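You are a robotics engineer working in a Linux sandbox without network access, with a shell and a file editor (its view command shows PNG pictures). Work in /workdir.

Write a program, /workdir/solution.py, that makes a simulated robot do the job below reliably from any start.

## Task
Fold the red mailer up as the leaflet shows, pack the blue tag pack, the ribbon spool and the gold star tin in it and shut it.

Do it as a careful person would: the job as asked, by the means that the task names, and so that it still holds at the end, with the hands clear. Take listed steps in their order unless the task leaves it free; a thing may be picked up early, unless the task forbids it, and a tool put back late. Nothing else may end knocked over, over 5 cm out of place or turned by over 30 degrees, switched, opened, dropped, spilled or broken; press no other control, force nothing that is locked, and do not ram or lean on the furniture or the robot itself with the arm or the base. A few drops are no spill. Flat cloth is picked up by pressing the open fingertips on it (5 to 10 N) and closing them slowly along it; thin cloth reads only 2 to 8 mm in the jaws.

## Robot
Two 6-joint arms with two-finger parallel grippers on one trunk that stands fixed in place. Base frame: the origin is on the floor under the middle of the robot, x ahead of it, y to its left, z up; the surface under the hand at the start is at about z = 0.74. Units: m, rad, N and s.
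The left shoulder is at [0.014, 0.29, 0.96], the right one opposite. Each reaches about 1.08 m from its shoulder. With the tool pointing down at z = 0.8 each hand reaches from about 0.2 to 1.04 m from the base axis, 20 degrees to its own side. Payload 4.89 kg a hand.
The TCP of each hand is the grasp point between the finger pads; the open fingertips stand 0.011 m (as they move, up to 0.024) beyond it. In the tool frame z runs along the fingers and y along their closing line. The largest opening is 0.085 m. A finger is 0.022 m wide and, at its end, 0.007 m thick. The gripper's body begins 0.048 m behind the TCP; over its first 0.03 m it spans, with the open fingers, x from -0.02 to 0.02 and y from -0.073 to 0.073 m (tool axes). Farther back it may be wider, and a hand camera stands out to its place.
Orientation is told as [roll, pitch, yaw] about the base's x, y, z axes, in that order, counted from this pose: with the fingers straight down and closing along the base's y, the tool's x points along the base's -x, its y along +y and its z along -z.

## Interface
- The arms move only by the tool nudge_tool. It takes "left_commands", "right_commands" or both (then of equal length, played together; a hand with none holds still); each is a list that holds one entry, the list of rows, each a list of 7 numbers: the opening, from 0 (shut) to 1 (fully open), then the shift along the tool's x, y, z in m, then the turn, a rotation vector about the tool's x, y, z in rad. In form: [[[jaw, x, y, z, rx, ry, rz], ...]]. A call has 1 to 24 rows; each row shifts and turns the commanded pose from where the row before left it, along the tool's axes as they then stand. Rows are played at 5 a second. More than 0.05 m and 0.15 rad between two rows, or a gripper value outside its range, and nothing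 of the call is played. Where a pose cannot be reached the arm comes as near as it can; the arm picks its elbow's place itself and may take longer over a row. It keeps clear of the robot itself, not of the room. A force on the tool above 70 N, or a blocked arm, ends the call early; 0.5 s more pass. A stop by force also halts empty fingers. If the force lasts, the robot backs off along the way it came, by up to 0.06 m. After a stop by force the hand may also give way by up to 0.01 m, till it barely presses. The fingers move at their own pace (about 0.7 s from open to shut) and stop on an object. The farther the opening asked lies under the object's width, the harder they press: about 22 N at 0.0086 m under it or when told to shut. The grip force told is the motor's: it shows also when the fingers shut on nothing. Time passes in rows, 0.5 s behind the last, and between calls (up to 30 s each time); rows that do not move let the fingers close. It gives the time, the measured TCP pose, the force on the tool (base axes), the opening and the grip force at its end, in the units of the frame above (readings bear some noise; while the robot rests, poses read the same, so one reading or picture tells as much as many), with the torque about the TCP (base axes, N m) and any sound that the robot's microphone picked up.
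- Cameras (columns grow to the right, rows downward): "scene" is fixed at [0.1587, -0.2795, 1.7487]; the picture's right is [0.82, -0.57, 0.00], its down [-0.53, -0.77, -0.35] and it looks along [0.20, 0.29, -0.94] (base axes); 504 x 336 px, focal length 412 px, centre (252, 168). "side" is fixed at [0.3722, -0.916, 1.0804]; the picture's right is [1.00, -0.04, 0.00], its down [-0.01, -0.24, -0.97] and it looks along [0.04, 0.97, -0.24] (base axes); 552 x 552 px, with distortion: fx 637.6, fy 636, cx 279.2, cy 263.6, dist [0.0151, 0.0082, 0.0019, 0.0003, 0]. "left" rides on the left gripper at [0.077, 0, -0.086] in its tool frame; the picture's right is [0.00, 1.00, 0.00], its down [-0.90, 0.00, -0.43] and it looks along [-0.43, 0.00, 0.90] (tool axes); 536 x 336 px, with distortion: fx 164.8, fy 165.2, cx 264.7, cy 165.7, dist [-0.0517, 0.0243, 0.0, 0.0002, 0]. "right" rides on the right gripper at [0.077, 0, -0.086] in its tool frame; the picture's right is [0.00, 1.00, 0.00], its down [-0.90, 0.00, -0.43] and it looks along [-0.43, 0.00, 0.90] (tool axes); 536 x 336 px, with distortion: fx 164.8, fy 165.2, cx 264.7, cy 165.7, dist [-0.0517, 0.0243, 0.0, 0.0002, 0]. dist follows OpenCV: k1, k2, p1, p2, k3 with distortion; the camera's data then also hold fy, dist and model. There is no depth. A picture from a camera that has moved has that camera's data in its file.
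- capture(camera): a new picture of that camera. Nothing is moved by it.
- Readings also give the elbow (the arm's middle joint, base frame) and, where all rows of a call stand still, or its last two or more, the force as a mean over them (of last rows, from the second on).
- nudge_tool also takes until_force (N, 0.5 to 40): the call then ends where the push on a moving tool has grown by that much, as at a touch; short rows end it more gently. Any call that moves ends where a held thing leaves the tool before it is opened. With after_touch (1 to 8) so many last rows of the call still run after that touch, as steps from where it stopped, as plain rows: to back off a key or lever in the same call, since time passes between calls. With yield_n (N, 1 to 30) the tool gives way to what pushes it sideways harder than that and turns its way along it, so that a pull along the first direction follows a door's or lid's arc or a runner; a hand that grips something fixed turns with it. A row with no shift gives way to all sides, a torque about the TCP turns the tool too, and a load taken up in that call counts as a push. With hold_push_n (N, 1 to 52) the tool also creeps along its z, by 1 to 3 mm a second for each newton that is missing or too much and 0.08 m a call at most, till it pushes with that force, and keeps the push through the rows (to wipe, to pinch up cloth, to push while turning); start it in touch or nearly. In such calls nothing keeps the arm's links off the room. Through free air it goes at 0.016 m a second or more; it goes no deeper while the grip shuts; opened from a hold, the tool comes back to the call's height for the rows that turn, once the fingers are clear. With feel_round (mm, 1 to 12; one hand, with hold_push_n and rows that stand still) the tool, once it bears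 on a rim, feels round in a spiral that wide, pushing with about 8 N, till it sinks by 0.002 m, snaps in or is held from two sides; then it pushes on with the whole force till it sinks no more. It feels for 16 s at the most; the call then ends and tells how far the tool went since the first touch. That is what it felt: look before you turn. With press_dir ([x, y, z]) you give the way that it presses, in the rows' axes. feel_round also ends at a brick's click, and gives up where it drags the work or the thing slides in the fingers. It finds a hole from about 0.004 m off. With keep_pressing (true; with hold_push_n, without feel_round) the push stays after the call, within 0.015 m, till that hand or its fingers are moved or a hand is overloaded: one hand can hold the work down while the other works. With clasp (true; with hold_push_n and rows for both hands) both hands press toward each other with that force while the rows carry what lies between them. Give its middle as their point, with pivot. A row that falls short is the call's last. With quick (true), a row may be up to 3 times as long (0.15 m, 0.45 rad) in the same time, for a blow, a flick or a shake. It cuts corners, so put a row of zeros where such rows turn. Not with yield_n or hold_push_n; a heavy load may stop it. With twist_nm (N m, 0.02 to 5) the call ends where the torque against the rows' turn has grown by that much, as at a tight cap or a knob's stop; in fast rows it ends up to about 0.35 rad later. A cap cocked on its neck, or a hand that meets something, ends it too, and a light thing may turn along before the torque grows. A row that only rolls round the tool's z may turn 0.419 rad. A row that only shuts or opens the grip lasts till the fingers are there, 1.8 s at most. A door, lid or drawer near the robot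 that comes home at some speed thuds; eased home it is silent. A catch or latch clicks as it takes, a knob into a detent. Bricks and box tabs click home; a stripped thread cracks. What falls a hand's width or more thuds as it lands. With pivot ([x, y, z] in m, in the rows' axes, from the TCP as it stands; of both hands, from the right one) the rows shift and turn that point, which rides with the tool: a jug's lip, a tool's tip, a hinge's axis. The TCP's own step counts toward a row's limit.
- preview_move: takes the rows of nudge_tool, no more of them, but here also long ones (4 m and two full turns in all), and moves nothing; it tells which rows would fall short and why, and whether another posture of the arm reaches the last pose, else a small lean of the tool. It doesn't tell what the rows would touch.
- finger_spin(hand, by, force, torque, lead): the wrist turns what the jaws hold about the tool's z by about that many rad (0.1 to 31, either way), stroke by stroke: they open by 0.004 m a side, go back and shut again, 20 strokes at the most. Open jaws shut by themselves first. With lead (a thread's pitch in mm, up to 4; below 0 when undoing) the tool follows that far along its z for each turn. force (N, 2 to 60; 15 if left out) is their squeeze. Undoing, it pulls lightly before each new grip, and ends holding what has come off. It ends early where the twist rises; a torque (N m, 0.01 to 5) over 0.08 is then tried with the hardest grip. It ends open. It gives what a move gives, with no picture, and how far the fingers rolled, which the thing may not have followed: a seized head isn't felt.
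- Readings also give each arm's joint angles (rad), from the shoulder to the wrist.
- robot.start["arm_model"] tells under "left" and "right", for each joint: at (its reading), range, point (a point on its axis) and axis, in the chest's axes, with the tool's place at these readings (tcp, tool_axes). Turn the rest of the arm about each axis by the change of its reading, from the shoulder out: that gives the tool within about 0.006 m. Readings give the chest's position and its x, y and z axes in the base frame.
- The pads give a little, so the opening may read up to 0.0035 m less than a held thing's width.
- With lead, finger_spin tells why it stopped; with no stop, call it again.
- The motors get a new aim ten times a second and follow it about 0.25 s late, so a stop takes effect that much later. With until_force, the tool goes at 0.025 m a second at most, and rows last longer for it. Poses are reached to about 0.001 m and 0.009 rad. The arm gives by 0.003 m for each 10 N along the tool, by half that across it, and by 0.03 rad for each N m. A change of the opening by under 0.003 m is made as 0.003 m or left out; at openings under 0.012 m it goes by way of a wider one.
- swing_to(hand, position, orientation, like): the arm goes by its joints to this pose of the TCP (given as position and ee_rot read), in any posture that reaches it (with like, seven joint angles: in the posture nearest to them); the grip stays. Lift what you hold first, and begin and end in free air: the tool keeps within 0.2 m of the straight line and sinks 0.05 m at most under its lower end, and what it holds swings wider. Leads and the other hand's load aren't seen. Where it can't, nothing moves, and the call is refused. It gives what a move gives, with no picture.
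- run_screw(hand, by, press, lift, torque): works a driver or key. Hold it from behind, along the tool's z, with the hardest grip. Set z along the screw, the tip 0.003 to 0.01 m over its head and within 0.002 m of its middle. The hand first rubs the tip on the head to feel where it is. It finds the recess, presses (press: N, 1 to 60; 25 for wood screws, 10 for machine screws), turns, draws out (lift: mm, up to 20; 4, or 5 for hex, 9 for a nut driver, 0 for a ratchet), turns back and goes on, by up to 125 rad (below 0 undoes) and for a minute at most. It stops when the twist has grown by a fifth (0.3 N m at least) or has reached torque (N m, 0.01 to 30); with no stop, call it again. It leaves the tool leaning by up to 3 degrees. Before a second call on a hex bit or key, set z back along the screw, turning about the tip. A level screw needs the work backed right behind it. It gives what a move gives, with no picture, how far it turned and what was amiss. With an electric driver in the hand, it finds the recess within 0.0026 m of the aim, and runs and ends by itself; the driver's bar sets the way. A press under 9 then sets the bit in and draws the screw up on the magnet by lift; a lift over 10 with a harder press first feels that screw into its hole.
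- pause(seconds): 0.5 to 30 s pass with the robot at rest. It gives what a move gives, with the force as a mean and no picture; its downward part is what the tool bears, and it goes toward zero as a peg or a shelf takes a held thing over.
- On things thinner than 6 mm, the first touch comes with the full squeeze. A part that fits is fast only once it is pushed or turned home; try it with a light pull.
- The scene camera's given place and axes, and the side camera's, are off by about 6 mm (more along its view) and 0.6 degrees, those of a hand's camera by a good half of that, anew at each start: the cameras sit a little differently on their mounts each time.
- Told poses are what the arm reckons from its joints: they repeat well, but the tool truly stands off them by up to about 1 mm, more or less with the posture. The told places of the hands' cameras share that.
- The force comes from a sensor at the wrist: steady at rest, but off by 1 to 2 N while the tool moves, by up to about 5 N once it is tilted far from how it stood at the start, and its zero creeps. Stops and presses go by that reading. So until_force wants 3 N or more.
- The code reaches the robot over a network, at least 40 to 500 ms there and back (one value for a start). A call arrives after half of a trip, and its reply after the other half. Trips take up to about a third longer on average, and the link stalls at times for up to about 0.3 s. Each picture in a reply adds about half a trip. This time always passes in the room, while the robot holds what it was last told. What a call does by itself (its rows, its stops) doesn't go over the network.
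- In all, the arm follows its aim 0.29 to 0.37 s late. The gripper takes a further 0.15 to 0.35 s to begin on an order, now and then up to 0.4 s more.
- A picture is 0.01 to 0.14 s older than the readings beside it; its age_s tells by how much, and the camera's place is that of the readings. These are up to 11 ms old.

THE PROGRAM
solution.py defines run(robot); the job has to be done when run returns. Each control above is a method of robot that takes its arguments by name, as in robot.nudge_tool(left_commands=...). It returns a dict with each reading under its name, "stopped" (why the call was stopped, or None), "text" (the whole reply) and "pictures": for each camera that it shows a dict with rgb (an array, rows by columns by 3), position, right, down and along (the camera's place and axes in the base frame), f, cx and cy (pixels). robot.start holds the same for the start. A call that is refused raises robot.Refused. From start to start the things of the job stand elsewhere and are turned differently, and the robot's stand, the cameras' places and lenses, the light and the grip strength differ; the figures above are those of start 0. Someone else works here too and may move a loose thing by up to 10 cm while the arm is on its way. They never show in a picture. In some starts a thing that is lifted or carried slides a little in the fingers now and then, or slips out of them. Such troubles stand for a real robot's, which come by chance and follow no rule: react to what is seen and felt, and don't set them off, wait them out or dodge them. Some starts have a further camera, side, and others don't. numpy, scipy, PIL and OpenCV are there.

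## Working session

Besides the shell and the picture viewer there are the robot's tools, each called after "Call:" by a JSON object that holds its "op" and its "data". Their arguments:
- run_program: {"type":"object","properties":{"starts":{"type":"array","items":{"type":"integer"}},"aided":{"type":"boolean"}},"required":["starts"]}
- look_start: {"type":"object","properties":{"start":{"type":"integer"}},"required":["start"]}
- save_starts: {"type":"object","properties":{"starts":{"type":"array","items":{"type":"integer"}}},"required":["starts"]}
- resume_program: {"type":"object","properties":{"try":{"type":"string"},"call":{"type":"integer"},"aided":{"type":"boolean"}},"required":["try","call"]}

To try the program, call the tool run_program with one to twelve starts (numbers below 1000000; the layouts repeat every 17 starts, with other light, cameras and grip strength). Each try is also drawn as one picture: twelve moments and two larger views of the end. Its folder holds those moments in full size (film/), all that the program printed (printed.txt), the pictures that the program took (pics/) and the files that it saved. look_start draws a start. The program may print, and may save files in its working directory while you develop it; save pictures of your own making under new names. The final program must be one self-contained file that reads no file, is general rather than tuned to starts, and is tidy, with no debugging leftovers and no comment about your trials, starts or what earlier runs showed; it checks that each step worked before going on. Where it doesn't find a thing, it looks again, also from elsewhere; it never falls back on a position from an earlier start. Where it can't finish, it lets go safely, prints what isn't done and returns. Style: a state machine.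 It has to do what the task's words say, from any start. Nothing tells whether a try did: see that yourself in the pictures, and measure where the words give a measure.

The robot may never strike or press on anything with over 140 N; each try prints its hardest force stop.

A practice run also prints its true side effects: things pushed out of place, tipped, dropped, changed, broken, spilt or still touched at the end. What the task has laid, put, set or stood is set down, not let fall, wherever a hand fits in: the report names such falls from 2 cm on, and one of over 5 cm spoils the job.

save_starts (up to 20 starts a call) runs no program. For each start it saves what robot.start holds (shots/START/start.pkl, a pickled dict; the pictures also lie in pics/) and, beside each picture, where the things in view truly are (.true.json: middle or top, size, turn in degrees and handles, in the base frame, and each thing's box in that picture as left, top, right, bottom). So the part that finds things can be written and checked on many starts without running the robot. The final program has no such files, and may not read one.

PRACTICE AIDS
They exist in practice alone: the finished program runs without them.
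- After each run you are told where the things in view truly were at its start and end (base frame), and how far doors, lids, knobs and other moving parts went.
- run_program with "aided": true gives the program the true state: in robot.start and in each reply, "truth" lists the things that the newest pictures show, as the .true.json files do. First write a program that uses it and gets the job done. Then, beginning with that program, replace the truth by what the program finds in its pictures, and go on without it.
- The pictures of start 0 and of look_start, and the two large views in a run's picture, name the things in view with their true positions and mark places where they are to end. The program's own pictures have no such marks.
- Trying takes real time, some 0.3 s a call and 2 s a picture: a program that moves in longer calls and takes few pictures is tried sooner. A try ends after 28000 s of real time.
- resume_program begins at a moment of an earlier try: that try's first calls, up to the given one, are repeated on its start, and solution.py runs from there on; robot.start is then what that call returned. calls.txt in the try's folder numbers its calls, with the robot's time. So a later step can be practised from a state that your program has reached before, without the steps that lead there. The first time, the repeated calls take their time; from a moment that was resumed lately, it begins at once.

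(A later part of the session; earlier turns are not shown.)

```bash
cd /workdir && ls -la . dev dev/src tmp | head -120
```

```text
.:
total 60
drwxr-xr-x  8 agent agent  4096 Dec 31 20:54 .
drwxr-xr-x 22 root  root   4096 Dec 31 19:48 ..
drwxr-xr-x  3 agent agent  4096 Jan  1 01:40 dev
drwxr-xr-x  2 agent agent  4096 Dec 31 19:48 pics
drwxr-xr-x 40 agent agent  4096 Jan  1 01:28 runs
drwxr-xr-x 19 agent agent  4096 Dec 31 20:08 shots
-rw-r--r--  1 agent agent 18828 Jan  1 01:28 solution.py
drwxr-xr-x  3 agent agent  4096 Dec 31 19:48 start0
drwxr-xr-x  2 agent agent  4096 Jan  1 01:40 tmp

dev:
total 148
drwxr-xr-x 3 agent agent  4096 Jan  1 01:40 .
drwxr-xr-x 8 agent agent  4096 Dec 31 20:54 ..
-rw-r--r-- 1 agent agent   887 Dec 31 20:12 e1.py
-rw-r--r-- 1 agent agent  1023 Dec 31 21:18 e10.py
-rw-r--r-- 1 agent agent  1448 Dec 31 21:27 e11.py
-rw-r--r-- 1 agent agent    80 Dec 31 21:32 e12.py
-rw-r--r-- 1 agent agent   252 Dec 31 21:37 e13.py
-rw-r--r-- 1 agent agent   448 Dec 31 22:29 e14.py
-rw-r--r-- 1 agent agent   761 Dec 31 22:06 e15.py
-rw-r--r-- 1 agent agent   790 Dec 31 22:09 e16.py
-rw-r--r-- 1 agent agent   388 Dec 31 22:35 e17.py
-rw-r--r-- 1 agent agent   357 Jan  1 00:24 e18.py
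-rw-r--r-- 1 agent agent   508 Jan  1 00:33 e19.py
-rw-r--r-- 1 agent agent   803 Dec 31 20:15 e2.py
-rw-r--r-- 1 agent agent   437 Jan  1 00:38 e20.py
-rw-r--r-- 1 agent agent   331 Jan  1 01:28 e21.py
-rw-r--r-- 1 agent agent   489 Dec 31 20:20 e3.py
-rw-r--r-- 1 agent agent  1248 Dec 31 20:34 e4.py
-rw-r--r-- 1 agent agent   742 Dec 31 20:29 e5.py
-rw-r--r-- 1 agent agent   673 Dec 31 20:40 e6.py
-rw-r--r-- 1 agent agent   298 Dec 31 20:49 e7.py
-rw-r--r-- 1 agent agent   796 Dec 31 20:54 e8.py
-rw-r--r-- 1 agent agent  1548 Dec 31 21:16 e9.py
-rw-r--r-- 1 agent agent  2807 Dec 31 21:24 kin.py
-rwxr-xr-x 1 agent agent   120 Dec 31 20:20 last.sh
-rw-r--r-- 1 agent agent  1567 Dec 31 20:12 lib0.py
-rw-r--r-- 1 agent agent  6072 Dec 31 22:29 lib1.py
-rw-r--r-- 1 agent agent   709 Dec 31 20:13 m.py
-rw-r--r-- 1 agent agent  3165 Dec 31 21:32 mock.py
-rw-r--r-- 1 agent agent   748 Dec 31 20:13 ortho.py
-rw-r--r-- 1 agent agent 12425 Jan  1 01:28 prim.py
-rw-r--r-- 1 agent agent  1356 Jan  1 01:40 pt.py
drwxr-xr-x 2 agent agent  4096 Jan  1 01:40 src

dev/src:
total 28
drwxr-xr-x 2 agent agent 4096 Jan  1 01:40 .
drwxr-xr-x 3 agent agent 4096 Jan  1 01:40 ..
-rw-r--r-- 1 agent agent 1877 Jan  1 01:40 00_head.py
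-rw-r--r-- 1 agent agent 3301 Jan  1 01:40 10_model.py
-rw-r--r-- 1 agent agent 2992 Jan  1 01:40 20_picture.py
-rw-r--r-- 1 agent agent 7940 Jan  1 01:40 21_eyes.py

tmp:
total 42080
drwxr-xr-x 2 agent agent     4096 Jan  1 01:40 .
drwxr-xr-x 8 agent agent     4096 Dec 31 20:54 ..
-rw-r--r-- 1 agent agent  2388926 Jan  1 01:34 a.png
-rw-r--r-- 1 agent agent 32281728 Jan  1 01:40 avg.npy
-rw-r--r-- 1 agent agent  1248958 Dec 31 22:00 b.png
-rw-r--r-- 1 agent agent     1029 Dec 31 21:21 lay.py
-rw-r--r-- 1 agent agent  2412553 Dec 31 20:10 m1.png
-rw-r--r-- 1 agent agent  2133395 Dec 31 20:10 m2.png
-rw-r--r-- 1 agent agent  2590428 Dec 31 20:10 m3.png
-rw-r--r-- 1 agent agent      584 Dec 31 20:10 mont.py
-rw-r--r-- 1 agent agent      924 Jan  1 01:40 t.py
```

```bash
cd /workdir && cat dev/src/00_head.py dev/src/10_model.py dev/src/20_picture.py dev/src/21_eyes.py
```

```text
"""Fold a roll-end mailer, pack three goods in it and shut it, with two arms.

Lengths are in mm, angles in degrees, heights above the table.  Moves are laid out in the
mailer's frame: origin under the middle of its floor, X to its right, Y toward its lid, Z up.
A side is +1 (right) or -1 (left) and names both a hand and a half of the mailer.
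"""
import re
from collections import Counter, namedtuple

import cv2
import numpy as np
from scipy import ndimage
from scipy.spatial.transform import Rotation

TABLE = np.array([0.0, 0.0, 740.0])
X, Y, Z = np.eye(3)
RIGHT, LEFT = 1, -1
HAND = {RIGHT: 'right', LEFT: 'left'}
FRONT, BACK = -1, 1
WALL = {FRONT: 'front wall', BACK: 'back wall'}


class Setback(Exception):
    """A step did not do what it should; the state machine decides how to go on."""


# ------------------------------------------------------------------------------ geometry

def vec(*values):
    return np.array(values, float)


def sin(angle):
    return np.sin(np.radians(angle))


def cos(angle):
    return np.cos(np.radians(angle))


def wrap(angle, period=360):
    return (angle + period / 2) % period - period / 2


def turn(axis, angle):
    """The rotation about a unit axis."""
    x, y, z = axis
    cross = np.array([[0, -z, y], [z, 0, -x], [-y, x, 0]])
    return np.eye(3) + sin(angle) * cross + (1 - cos(angle)) * cross @ cross


def unit(vector):
    return vector / np.linalg.norm(vector, axis=-1, keepdims=True)


def outline(corners, spacing):
    """Points along a closed polygon, and the polygon's direction at each."""
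    points, directions = [], []
    for a, b in zip(corners, np.roll(corners, -1, axis=0)):
        count = int(np.ceil(np.linalg.norm(b - a) / spacing))
        points += [a + (b - a) * k / count for k in range(count)]
        directions += [unit(b - a)] * count
    return np.array(points), np.array(directions)


# ---------------------------------------------------------------------------- the mailer

HALF_CARD = 1.5
DEPTH, LID, FLAP = 73.0, 119.6, 66.0
WALL_Y, EAR_X, SIDE_X, INNER_X, WING_X = 61.5, 89.9, 93.5, 173.7, 82.0
FRONT_HEIGHT, INNER_HEIGHT = 72.4, 69.6
LID_HINGE = vec(0, WALL_Y, DEPTH + HALF_CARD)


class Panel:
    """A flat piece of the blank; it folds up from its parent about a hinge."""

    def __init__(self, parent, hinge, outward, corners):
        corners = np.array([(x, y, HALF_CARD) for x, y in corners])
        if np.cross(corners, np.roll(corners, -1, axis=0))[:, 2].sum() < 0:
            corners = corners[::-1]
        self.parent = parent
        self.hinge = vec(*hinge, HALF_CARD)
        self.axis = np.cross(outward, Z)
        self.border = outline(corners, 25)[0]
        points, directions = outline(corners, 5)
        self.points, self.directions = points + 2 * directions, directions


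def part(side, name):
    return f'{HAND[side]} {name}'


def ear_name(side, end):
    return part(side, 'front ear' if end == FRONT else 'back ear')


def cut_blank():
    def both(half):
        return half + [(-x, y) for x, y in reversed(half)]

    def strip(x0, x1, y):
        return [(x0, -y), (x1, -y), (x1, y), (x0, y)]

    panels = {
        'floor': Panel(None, (0, 0), Y, both([(93.5, -61.5), (93.5, 61.5)])),
        'front wall': Panel('floor', (0, -WALL_Y), -Y, both(
            [(89.9, -61.5), (89.9, -133.9), (11, -133.9), (8, -126), (3, -123)])),
        'back wall': Panel('floor', (0, WALL_Y), Y, both([(89.9, 61.5), (89.9, 134.5)])),
        'lid': Panel('back wall', (0, 134.5), Y, both([(82, 134.5), (82, 254.1)])),
        'flap': Panel('lid', (0, 254.1), Y, both(
            [(78, 254.1), (78, 304), (76, 312), (70, 318), (62, 320.1)])),
    }
    ear = [(89.9, 64.5), (140, 64.5), (147, 71), (147, 116.5), (122, 130.5), (89.9, 130.5)]
    wing = [(82, 136), (90, 136), (120, 155), (140, 175), (147, 187), (147, 228), (82, 251)]
    for side in HAND:
        def add(name, parent, x, corners):
            panels[name] = Panel(parent, (side * x, 0), side * X,
                                 [(side * u, v) for u, v in corners])
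        for end in WALL:
            add(ear_name(side, end), WALL[end], EAR_X, [(x, end * y) for x, y in ear])
        add(part(side, 'wing'), 'lid', WING_X, wing)
        add(part(side, 'outer'), 'floor', SIDE_X, strip(SIDE_X, 166.4, 61.5))
        add(part(side, 'rim'), part(side, 'outer'), 166.4, strip(166.4, INNER_X, 59))
        add(part(side, 'inner'), part(side, 'rim'), INNER_X, strip(INNER_X, 243.3, 58))
    return panels


PANELS = cut_blank()
PLACE = ('x', 'y', 'yaw')


def flat_blank(x, y, yaw):
    """A shape: the mailer's place and the angle of every fold."""
    return dict(dict.fromkeys(PANELS, 0.0), x=x, y=y, yaw=yaw)


def frame_of(shape):
    return turn(Z, shape['yaw']), vec(shape['x'], shape['y'], 0)


def unfold(shape):
    """For each panel, the rotation and shift that take it from the blank to its place."""
    poses = {None: frame_of(shape)}
    for name, panel in PANELS.items():
        axes, origin = poses[panel.parent]
        folded = axes @ turn(panel.axis, shape[name])
        poses[name] = folded, origin + (axes - folded) @ panel.hinge
    del poses[None]
    return poses


# -------------------------------------------------------------------------------- seeing

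class Picture:
    """One picture with its camera's data; colours are relative to the grey table."""

    def __init__(self, camera, data):
        self.camera = camera
        self.eye = 1000 * vec(*data['position']) - TABLE
        self.axes = np.array([data['right'], data['down'], data['along']], float)
        self.focal = vec(data['f'], data.get('fy', data['f']))
        self.centre = vec(data['cx'], data['cy'])
        self.dist = data.get('dist', [0] * 5)
        rgb = cv2.GaussianBlur(np.asarray(data['rgb'], np.float32), (0, 0), 0.7)
        top = rgb.max(axis=2)
        grey = (top > 50) & (top < 250) & (rgb.min(axis=2) > 0.62 * top)
        self.tone = rgb / (np.median(rgb[grey], axis=0) if grey.any() else 128)
        r, g, b = np.moveaxis(self.tone, 2, 0)
        self.red = (r > 1.75 * np.maximum(g, b)) & (r - g > 0.13)
        self.dark = (self.tone.max(axis=2) < 0.4) & ~self.red
        self.card = np.where(self.red, 1, np.where(self.dark, 0, -1)).astype(np.float32)
        self.light = (g + b) / 2

    def project(self, points, mount):
        """Pixels of points; mount holds the camera's shift and twist on its holder."""
        seen = (points - self.eye) @ self.axes.T - mount[:3]
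        seen = seen - np.cross(np.radians(mount[3:6]), seen)
        x, y = np.moveaxis(seen[..., :2] / np.maximum(seen[..., 2:], 15), -1, 0)
        k1, k2, p1, p2, k3 = self.dist
        r2 = np.minimum(x * x + y * y, 6)
        scale = 1 + r2 * (k1 + r2 * (k2 + r2 * k3))
        bent = np.stack([x * scale + 2 * p1 * x * y + p2 * (r2 + 2 * x * x),
                         y * scale + 2 * p2 * x * y + p1 * (r2 + 2 * y * y)], axis=-1)
        return np.clip(bent * self.focal + self.centre, -3000, 3000)

    def paint(self, polygons):
        mask = np.zeros(self.red.shape, np.uint8)
        for pixels in polygons:
            cv2.fillPoly(mask, [np.round(pixels * 8).astype(np.int32)], 1, shift=3)
        return mask


def sample(image, pixels, outside=0.0):
    return ndimage.map_coordinates(image.astype(np.float32, copy=False),
                                   [pixels[..., 1], pixels[..., 0]], order=1, cval=outside)


def total(evidence, mask):
    return cv2.mean(evidence, mask)[0] * cv2.countNonZero(mask)


def climb(score, guess, steps, rounds=4):
    """Pattern search: the values named in steps that give the highest score."""
    best, top = dict(guess), score(guess)
    for scale in 0.5 ** np.arange(rounds):
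        for _ in range(12):
            before = top
            for name, step in steps.items():
                for sign in (1, -1):
                    trial = dict(best, **{name: best[name] + sign * scale * step})
                    value = score(trial)
                    if value > top:
                        best, top = trial, value
                        break
            if top == before:
                break
    return best, top


class Eyes:
    """Fits the mailer's outline to pictures and learns how the cameras sit on their mounts."""

    LOOSE = vec(5, 5, 10, 0.5, 0.5, 0.5, 0.3)
    TIGHT = vec(0.4, 0.4, 0.4, 0.06, 0.06, 0.06, 0.1)

    def __init__(self):
        self.mounts = {camera: np.zeros(7) for camera in ('scene', 'side', 'left', 'right')}

    def project(self, picture, points):
        return picture.project(points, self.mounts[picture.camera])

    def silhouette(self, picture, poses):
        borders = [PANELS[name].border @ axes.T + origin for name, (axes, origin) in poses.items()]
        pixels = self.project(picture, np.concatenate(borders))
        return picture.paint(np.split(pixels, np.cumsum([len(b) for b in borders])[:-1]))

    def overlap(self, pictures, shape):
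        poses = unfold(shape)
        return sum(total(p.card, self.silhouette(p, poses)) for p in pictures)

    def agreement(self, pictures, shape):
        """How much of the shape's silhouette is red, from -1 to 1."""
        poses = unfold(shape)
        masks = [self.silhouette(p, poses) for p in pictures]
        known = sum(total(np.abs(p.card), m) for p, m in zip(pictures, masks))
        return self.overlap(pictures, shape) / max(known, 500)

    def plan_view(self, picture, image, low, high, cell, height=0.0):
        """An image resampled onto a level plane; rows run along x, columns along y."""
        xs, ys = (np.arange(a, b, cell) for a, b in zip(low, high))
        grid = np.stack(np.broadcast_arrays(xs[:, None], ys[None], height), axis=-1)
        return sample(image, self.project(picture, grid))

    def find_blank(self, pictures):
        """Searches the whole table for the flat blank."""
        low, high, cell, reach = vec(-200, -1000), vec(1500, 1000), 8.0, 44
        view = sum(self.plan_view(p, p.card, low, high, cell, 3.0) for p in pictures)
        best, top = None, -np.inf
        for yaw in range(-180, 180, 4):
            stencil = np.zeros((2 * reach + 1,) * 2, np.float32)
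            for panel in PANELS.values():
                cells = (panel.border @ turn(Z, yaw).T)[:, 1::-1] / cell + reach
                cv2.fillPoly(stencil, [np.round(cells).astype(np.int32)], 1)
            _, value, _, (column, row) = cv2.minMaxLoc(cv2.filter2D(view, -1, stencil))
            if value > top:
                best, top = flat_blank(low[0] + row * cell, low[1] + column * cell, yaw), value
        return self.settle(pictures, best, {})

    def settle(self, pictures, shape, folds, roam=False):
        """Rough fit by area; folds maps each uncertain fold to its possible range."""
        def score(trial):
            return self.overlap(pictures, trial)

        if roam:
            shifts = range(-120, 121, 30)
            shape = max((dict(shape, x=shape['x'] + dx, y=shape['y'] + dy, yaw=shape['yaw'] + da)
                         for dx in shifts for dy in shifts for da in (-30, 0, 30)), key=score)
        for _ in range(2):
            for name, (low, high) in folds.items():
                expected = shape[name]
                shape = max((dict(shape, **{name: a}) for a in [expected, *range(low, high + 1, 6)]),
                            key=lambda trial: score(trial) - 0.5 * abs(trial[name] - expected))
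            shape = climb(score, shape, {'x': 12, 'y': 12, 'yaw': 4})[0]
        return shape

    def edges(self, picture, shape, reach):
        """Pairs points of the shape's silhouette with the card's edges in a picture."""
        poses = unfold(shape)
        names, local, inward = [], [], []
        for index, (name, (axes, origin)) in enumerate(poses.items()):
            panel = PANELS[name]
            sight = (picture.eye - origin) @ axes - panel.points
            out = np.cross(panel.directions, Z)
            face = np.where(sight[:, 2] * (sight * out).sum(axis=1) < 0, 1, -1)
            point = panel.points + np.outer(face, HALF_CARD * Z)
            names.append(np.full(len(point), index))
            local.append(np.stack([point, point + panel.directions], axis=1))
            inward.append(panel.points - out)
        names, local, inward = map(np.concatenate, (names, local, inward))
        at, ahead, inside = (self.project(picture, place_points(poses, names, points))
                             for points in (local[:, 0], local[:, 1], inward))
        normal = unit((ahead - at)[:, ::-1] * (1, -1) + 1e-9)
        normal *= np.sign(((at - inside) * normal).sum(axis=1, keepdims=True))
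        covered = self.silhouette(picture, poses)
        keep = np.max([sample(covered, at + d * normal, 1) for d in (2, 3.5)], axis=0) < 0.3
        names, local, at, normal = names[keep], local[keep, 0], at[keep], normal[keep]

        offsets = np.arange(-reach, reach + 0.1, 0.5)

        def along(image, shift):
            return sample(image, at[:, None] + (offsets + shift)[:, None] * normal[:, None])

        slope = along(picture.light, 0.6) - along(picture.light, -0.6)
        valid = ((np.maximum(along(picture.card, -2), along(picture.card, -4)) > 0.5)
                 & (along(picture.card, 2) < -0.5))
        peak = np.argmax(slope * valid, axis=1).clip(1, len(offsets) - 2)
        rows = np.arange(len(peak))
        a, b, c = (slope[rows, peak + k] for k in (-1, 0, 1))
        found = valid[rows, peak] & (b > 0.06) & (b >= a) & (b > c)
        offset = offsets[peak] + 0.25 * (c - a) / np.maximum(2 * b - a - c, 1e-6)
        target = (at * normal).sum(axis=1) + offset
        return names[found], local[found], normal[found], target[found]

    def refine(self, pictures, shape, folds, learn=False):
        """Fine fit by edges; returns the shape and how uncertain its free values are."""
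        free = [*PLACE, *folds]
        cameras = sorted({p.camera for p in pictures})
        play = self.LOOSE if learn else self.TIGHT
        prior = np.concatenate([[shape[name] for name in free]]
                               + [self.mounts[c] * (not learn) for c in cameras])
        spread = np.concatenate([[30, 30, 10], [15] * len(folds)] + [play] * len(cameras))
        state = np.concatenate([prior[:len(free)]] + [self.mounts[c] for c in cameras])
        kept = dict(self.mounts)

        def unpack(values):
            self.mounts.update(zip(cameras, values[len(free):].reshape(-1, 7)))
            return dict(shape, **dict(zip(free, values)))

        def misses(values, pairs):
            poses = unfold(unpack(values))
            return np.concatenate([
                (self.project(p, place_points(poses, names, local)) * normal).sum(axis=1)
                + self.mounts[p.camera][6] - target
                for p, (names, local, normal, target) in zip(pictures, pairs)])

        for reach, slack in ((9, 4), (6, 2), (4, 1), (3, 0.6), (3, 0.5)):
            pairs = [self.edges(p, unpack(state), reach) for p in pictures]
            base = misses(state, pairs)
            slopes = np.stack([(misses(state + step, pairs) - base) / 0.01
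                               for step in 0.01 * np.eye(len(state))], axis=1)
            change = np.zeros(len(state))
            for _ in range(5):
                weight = 1 / (1 + ((base + slopes @ change) / slack) ** 2) / 0.7 ** 2
                stiffness = slopes.T @ (weight[:, None] * slopes) + np.diag(spread ** -2.0)
                change = -np.linalg.solve(
                    stiffness, slopes.T @ (weight * base) + (state - prior) / spread ** 2)
            state = state + change
        self.last = pairs, misses(state, pairs)
        shape = unpack(state)
        if not learn:
            self.mounts = kept
        return shape, dict(zip(free, np.sqrt(np.diag(np.linalg.inv(stiffness)))))


def place_points(poses, indices, points):
    """Blank points of the panels with these indices, moved to where the panels are."""
    axes, origins = (np.array(column)[indices] for column in zip(*poses.values()))
    return np.einsum('nij,nj->ni', axes, points) + origins
```

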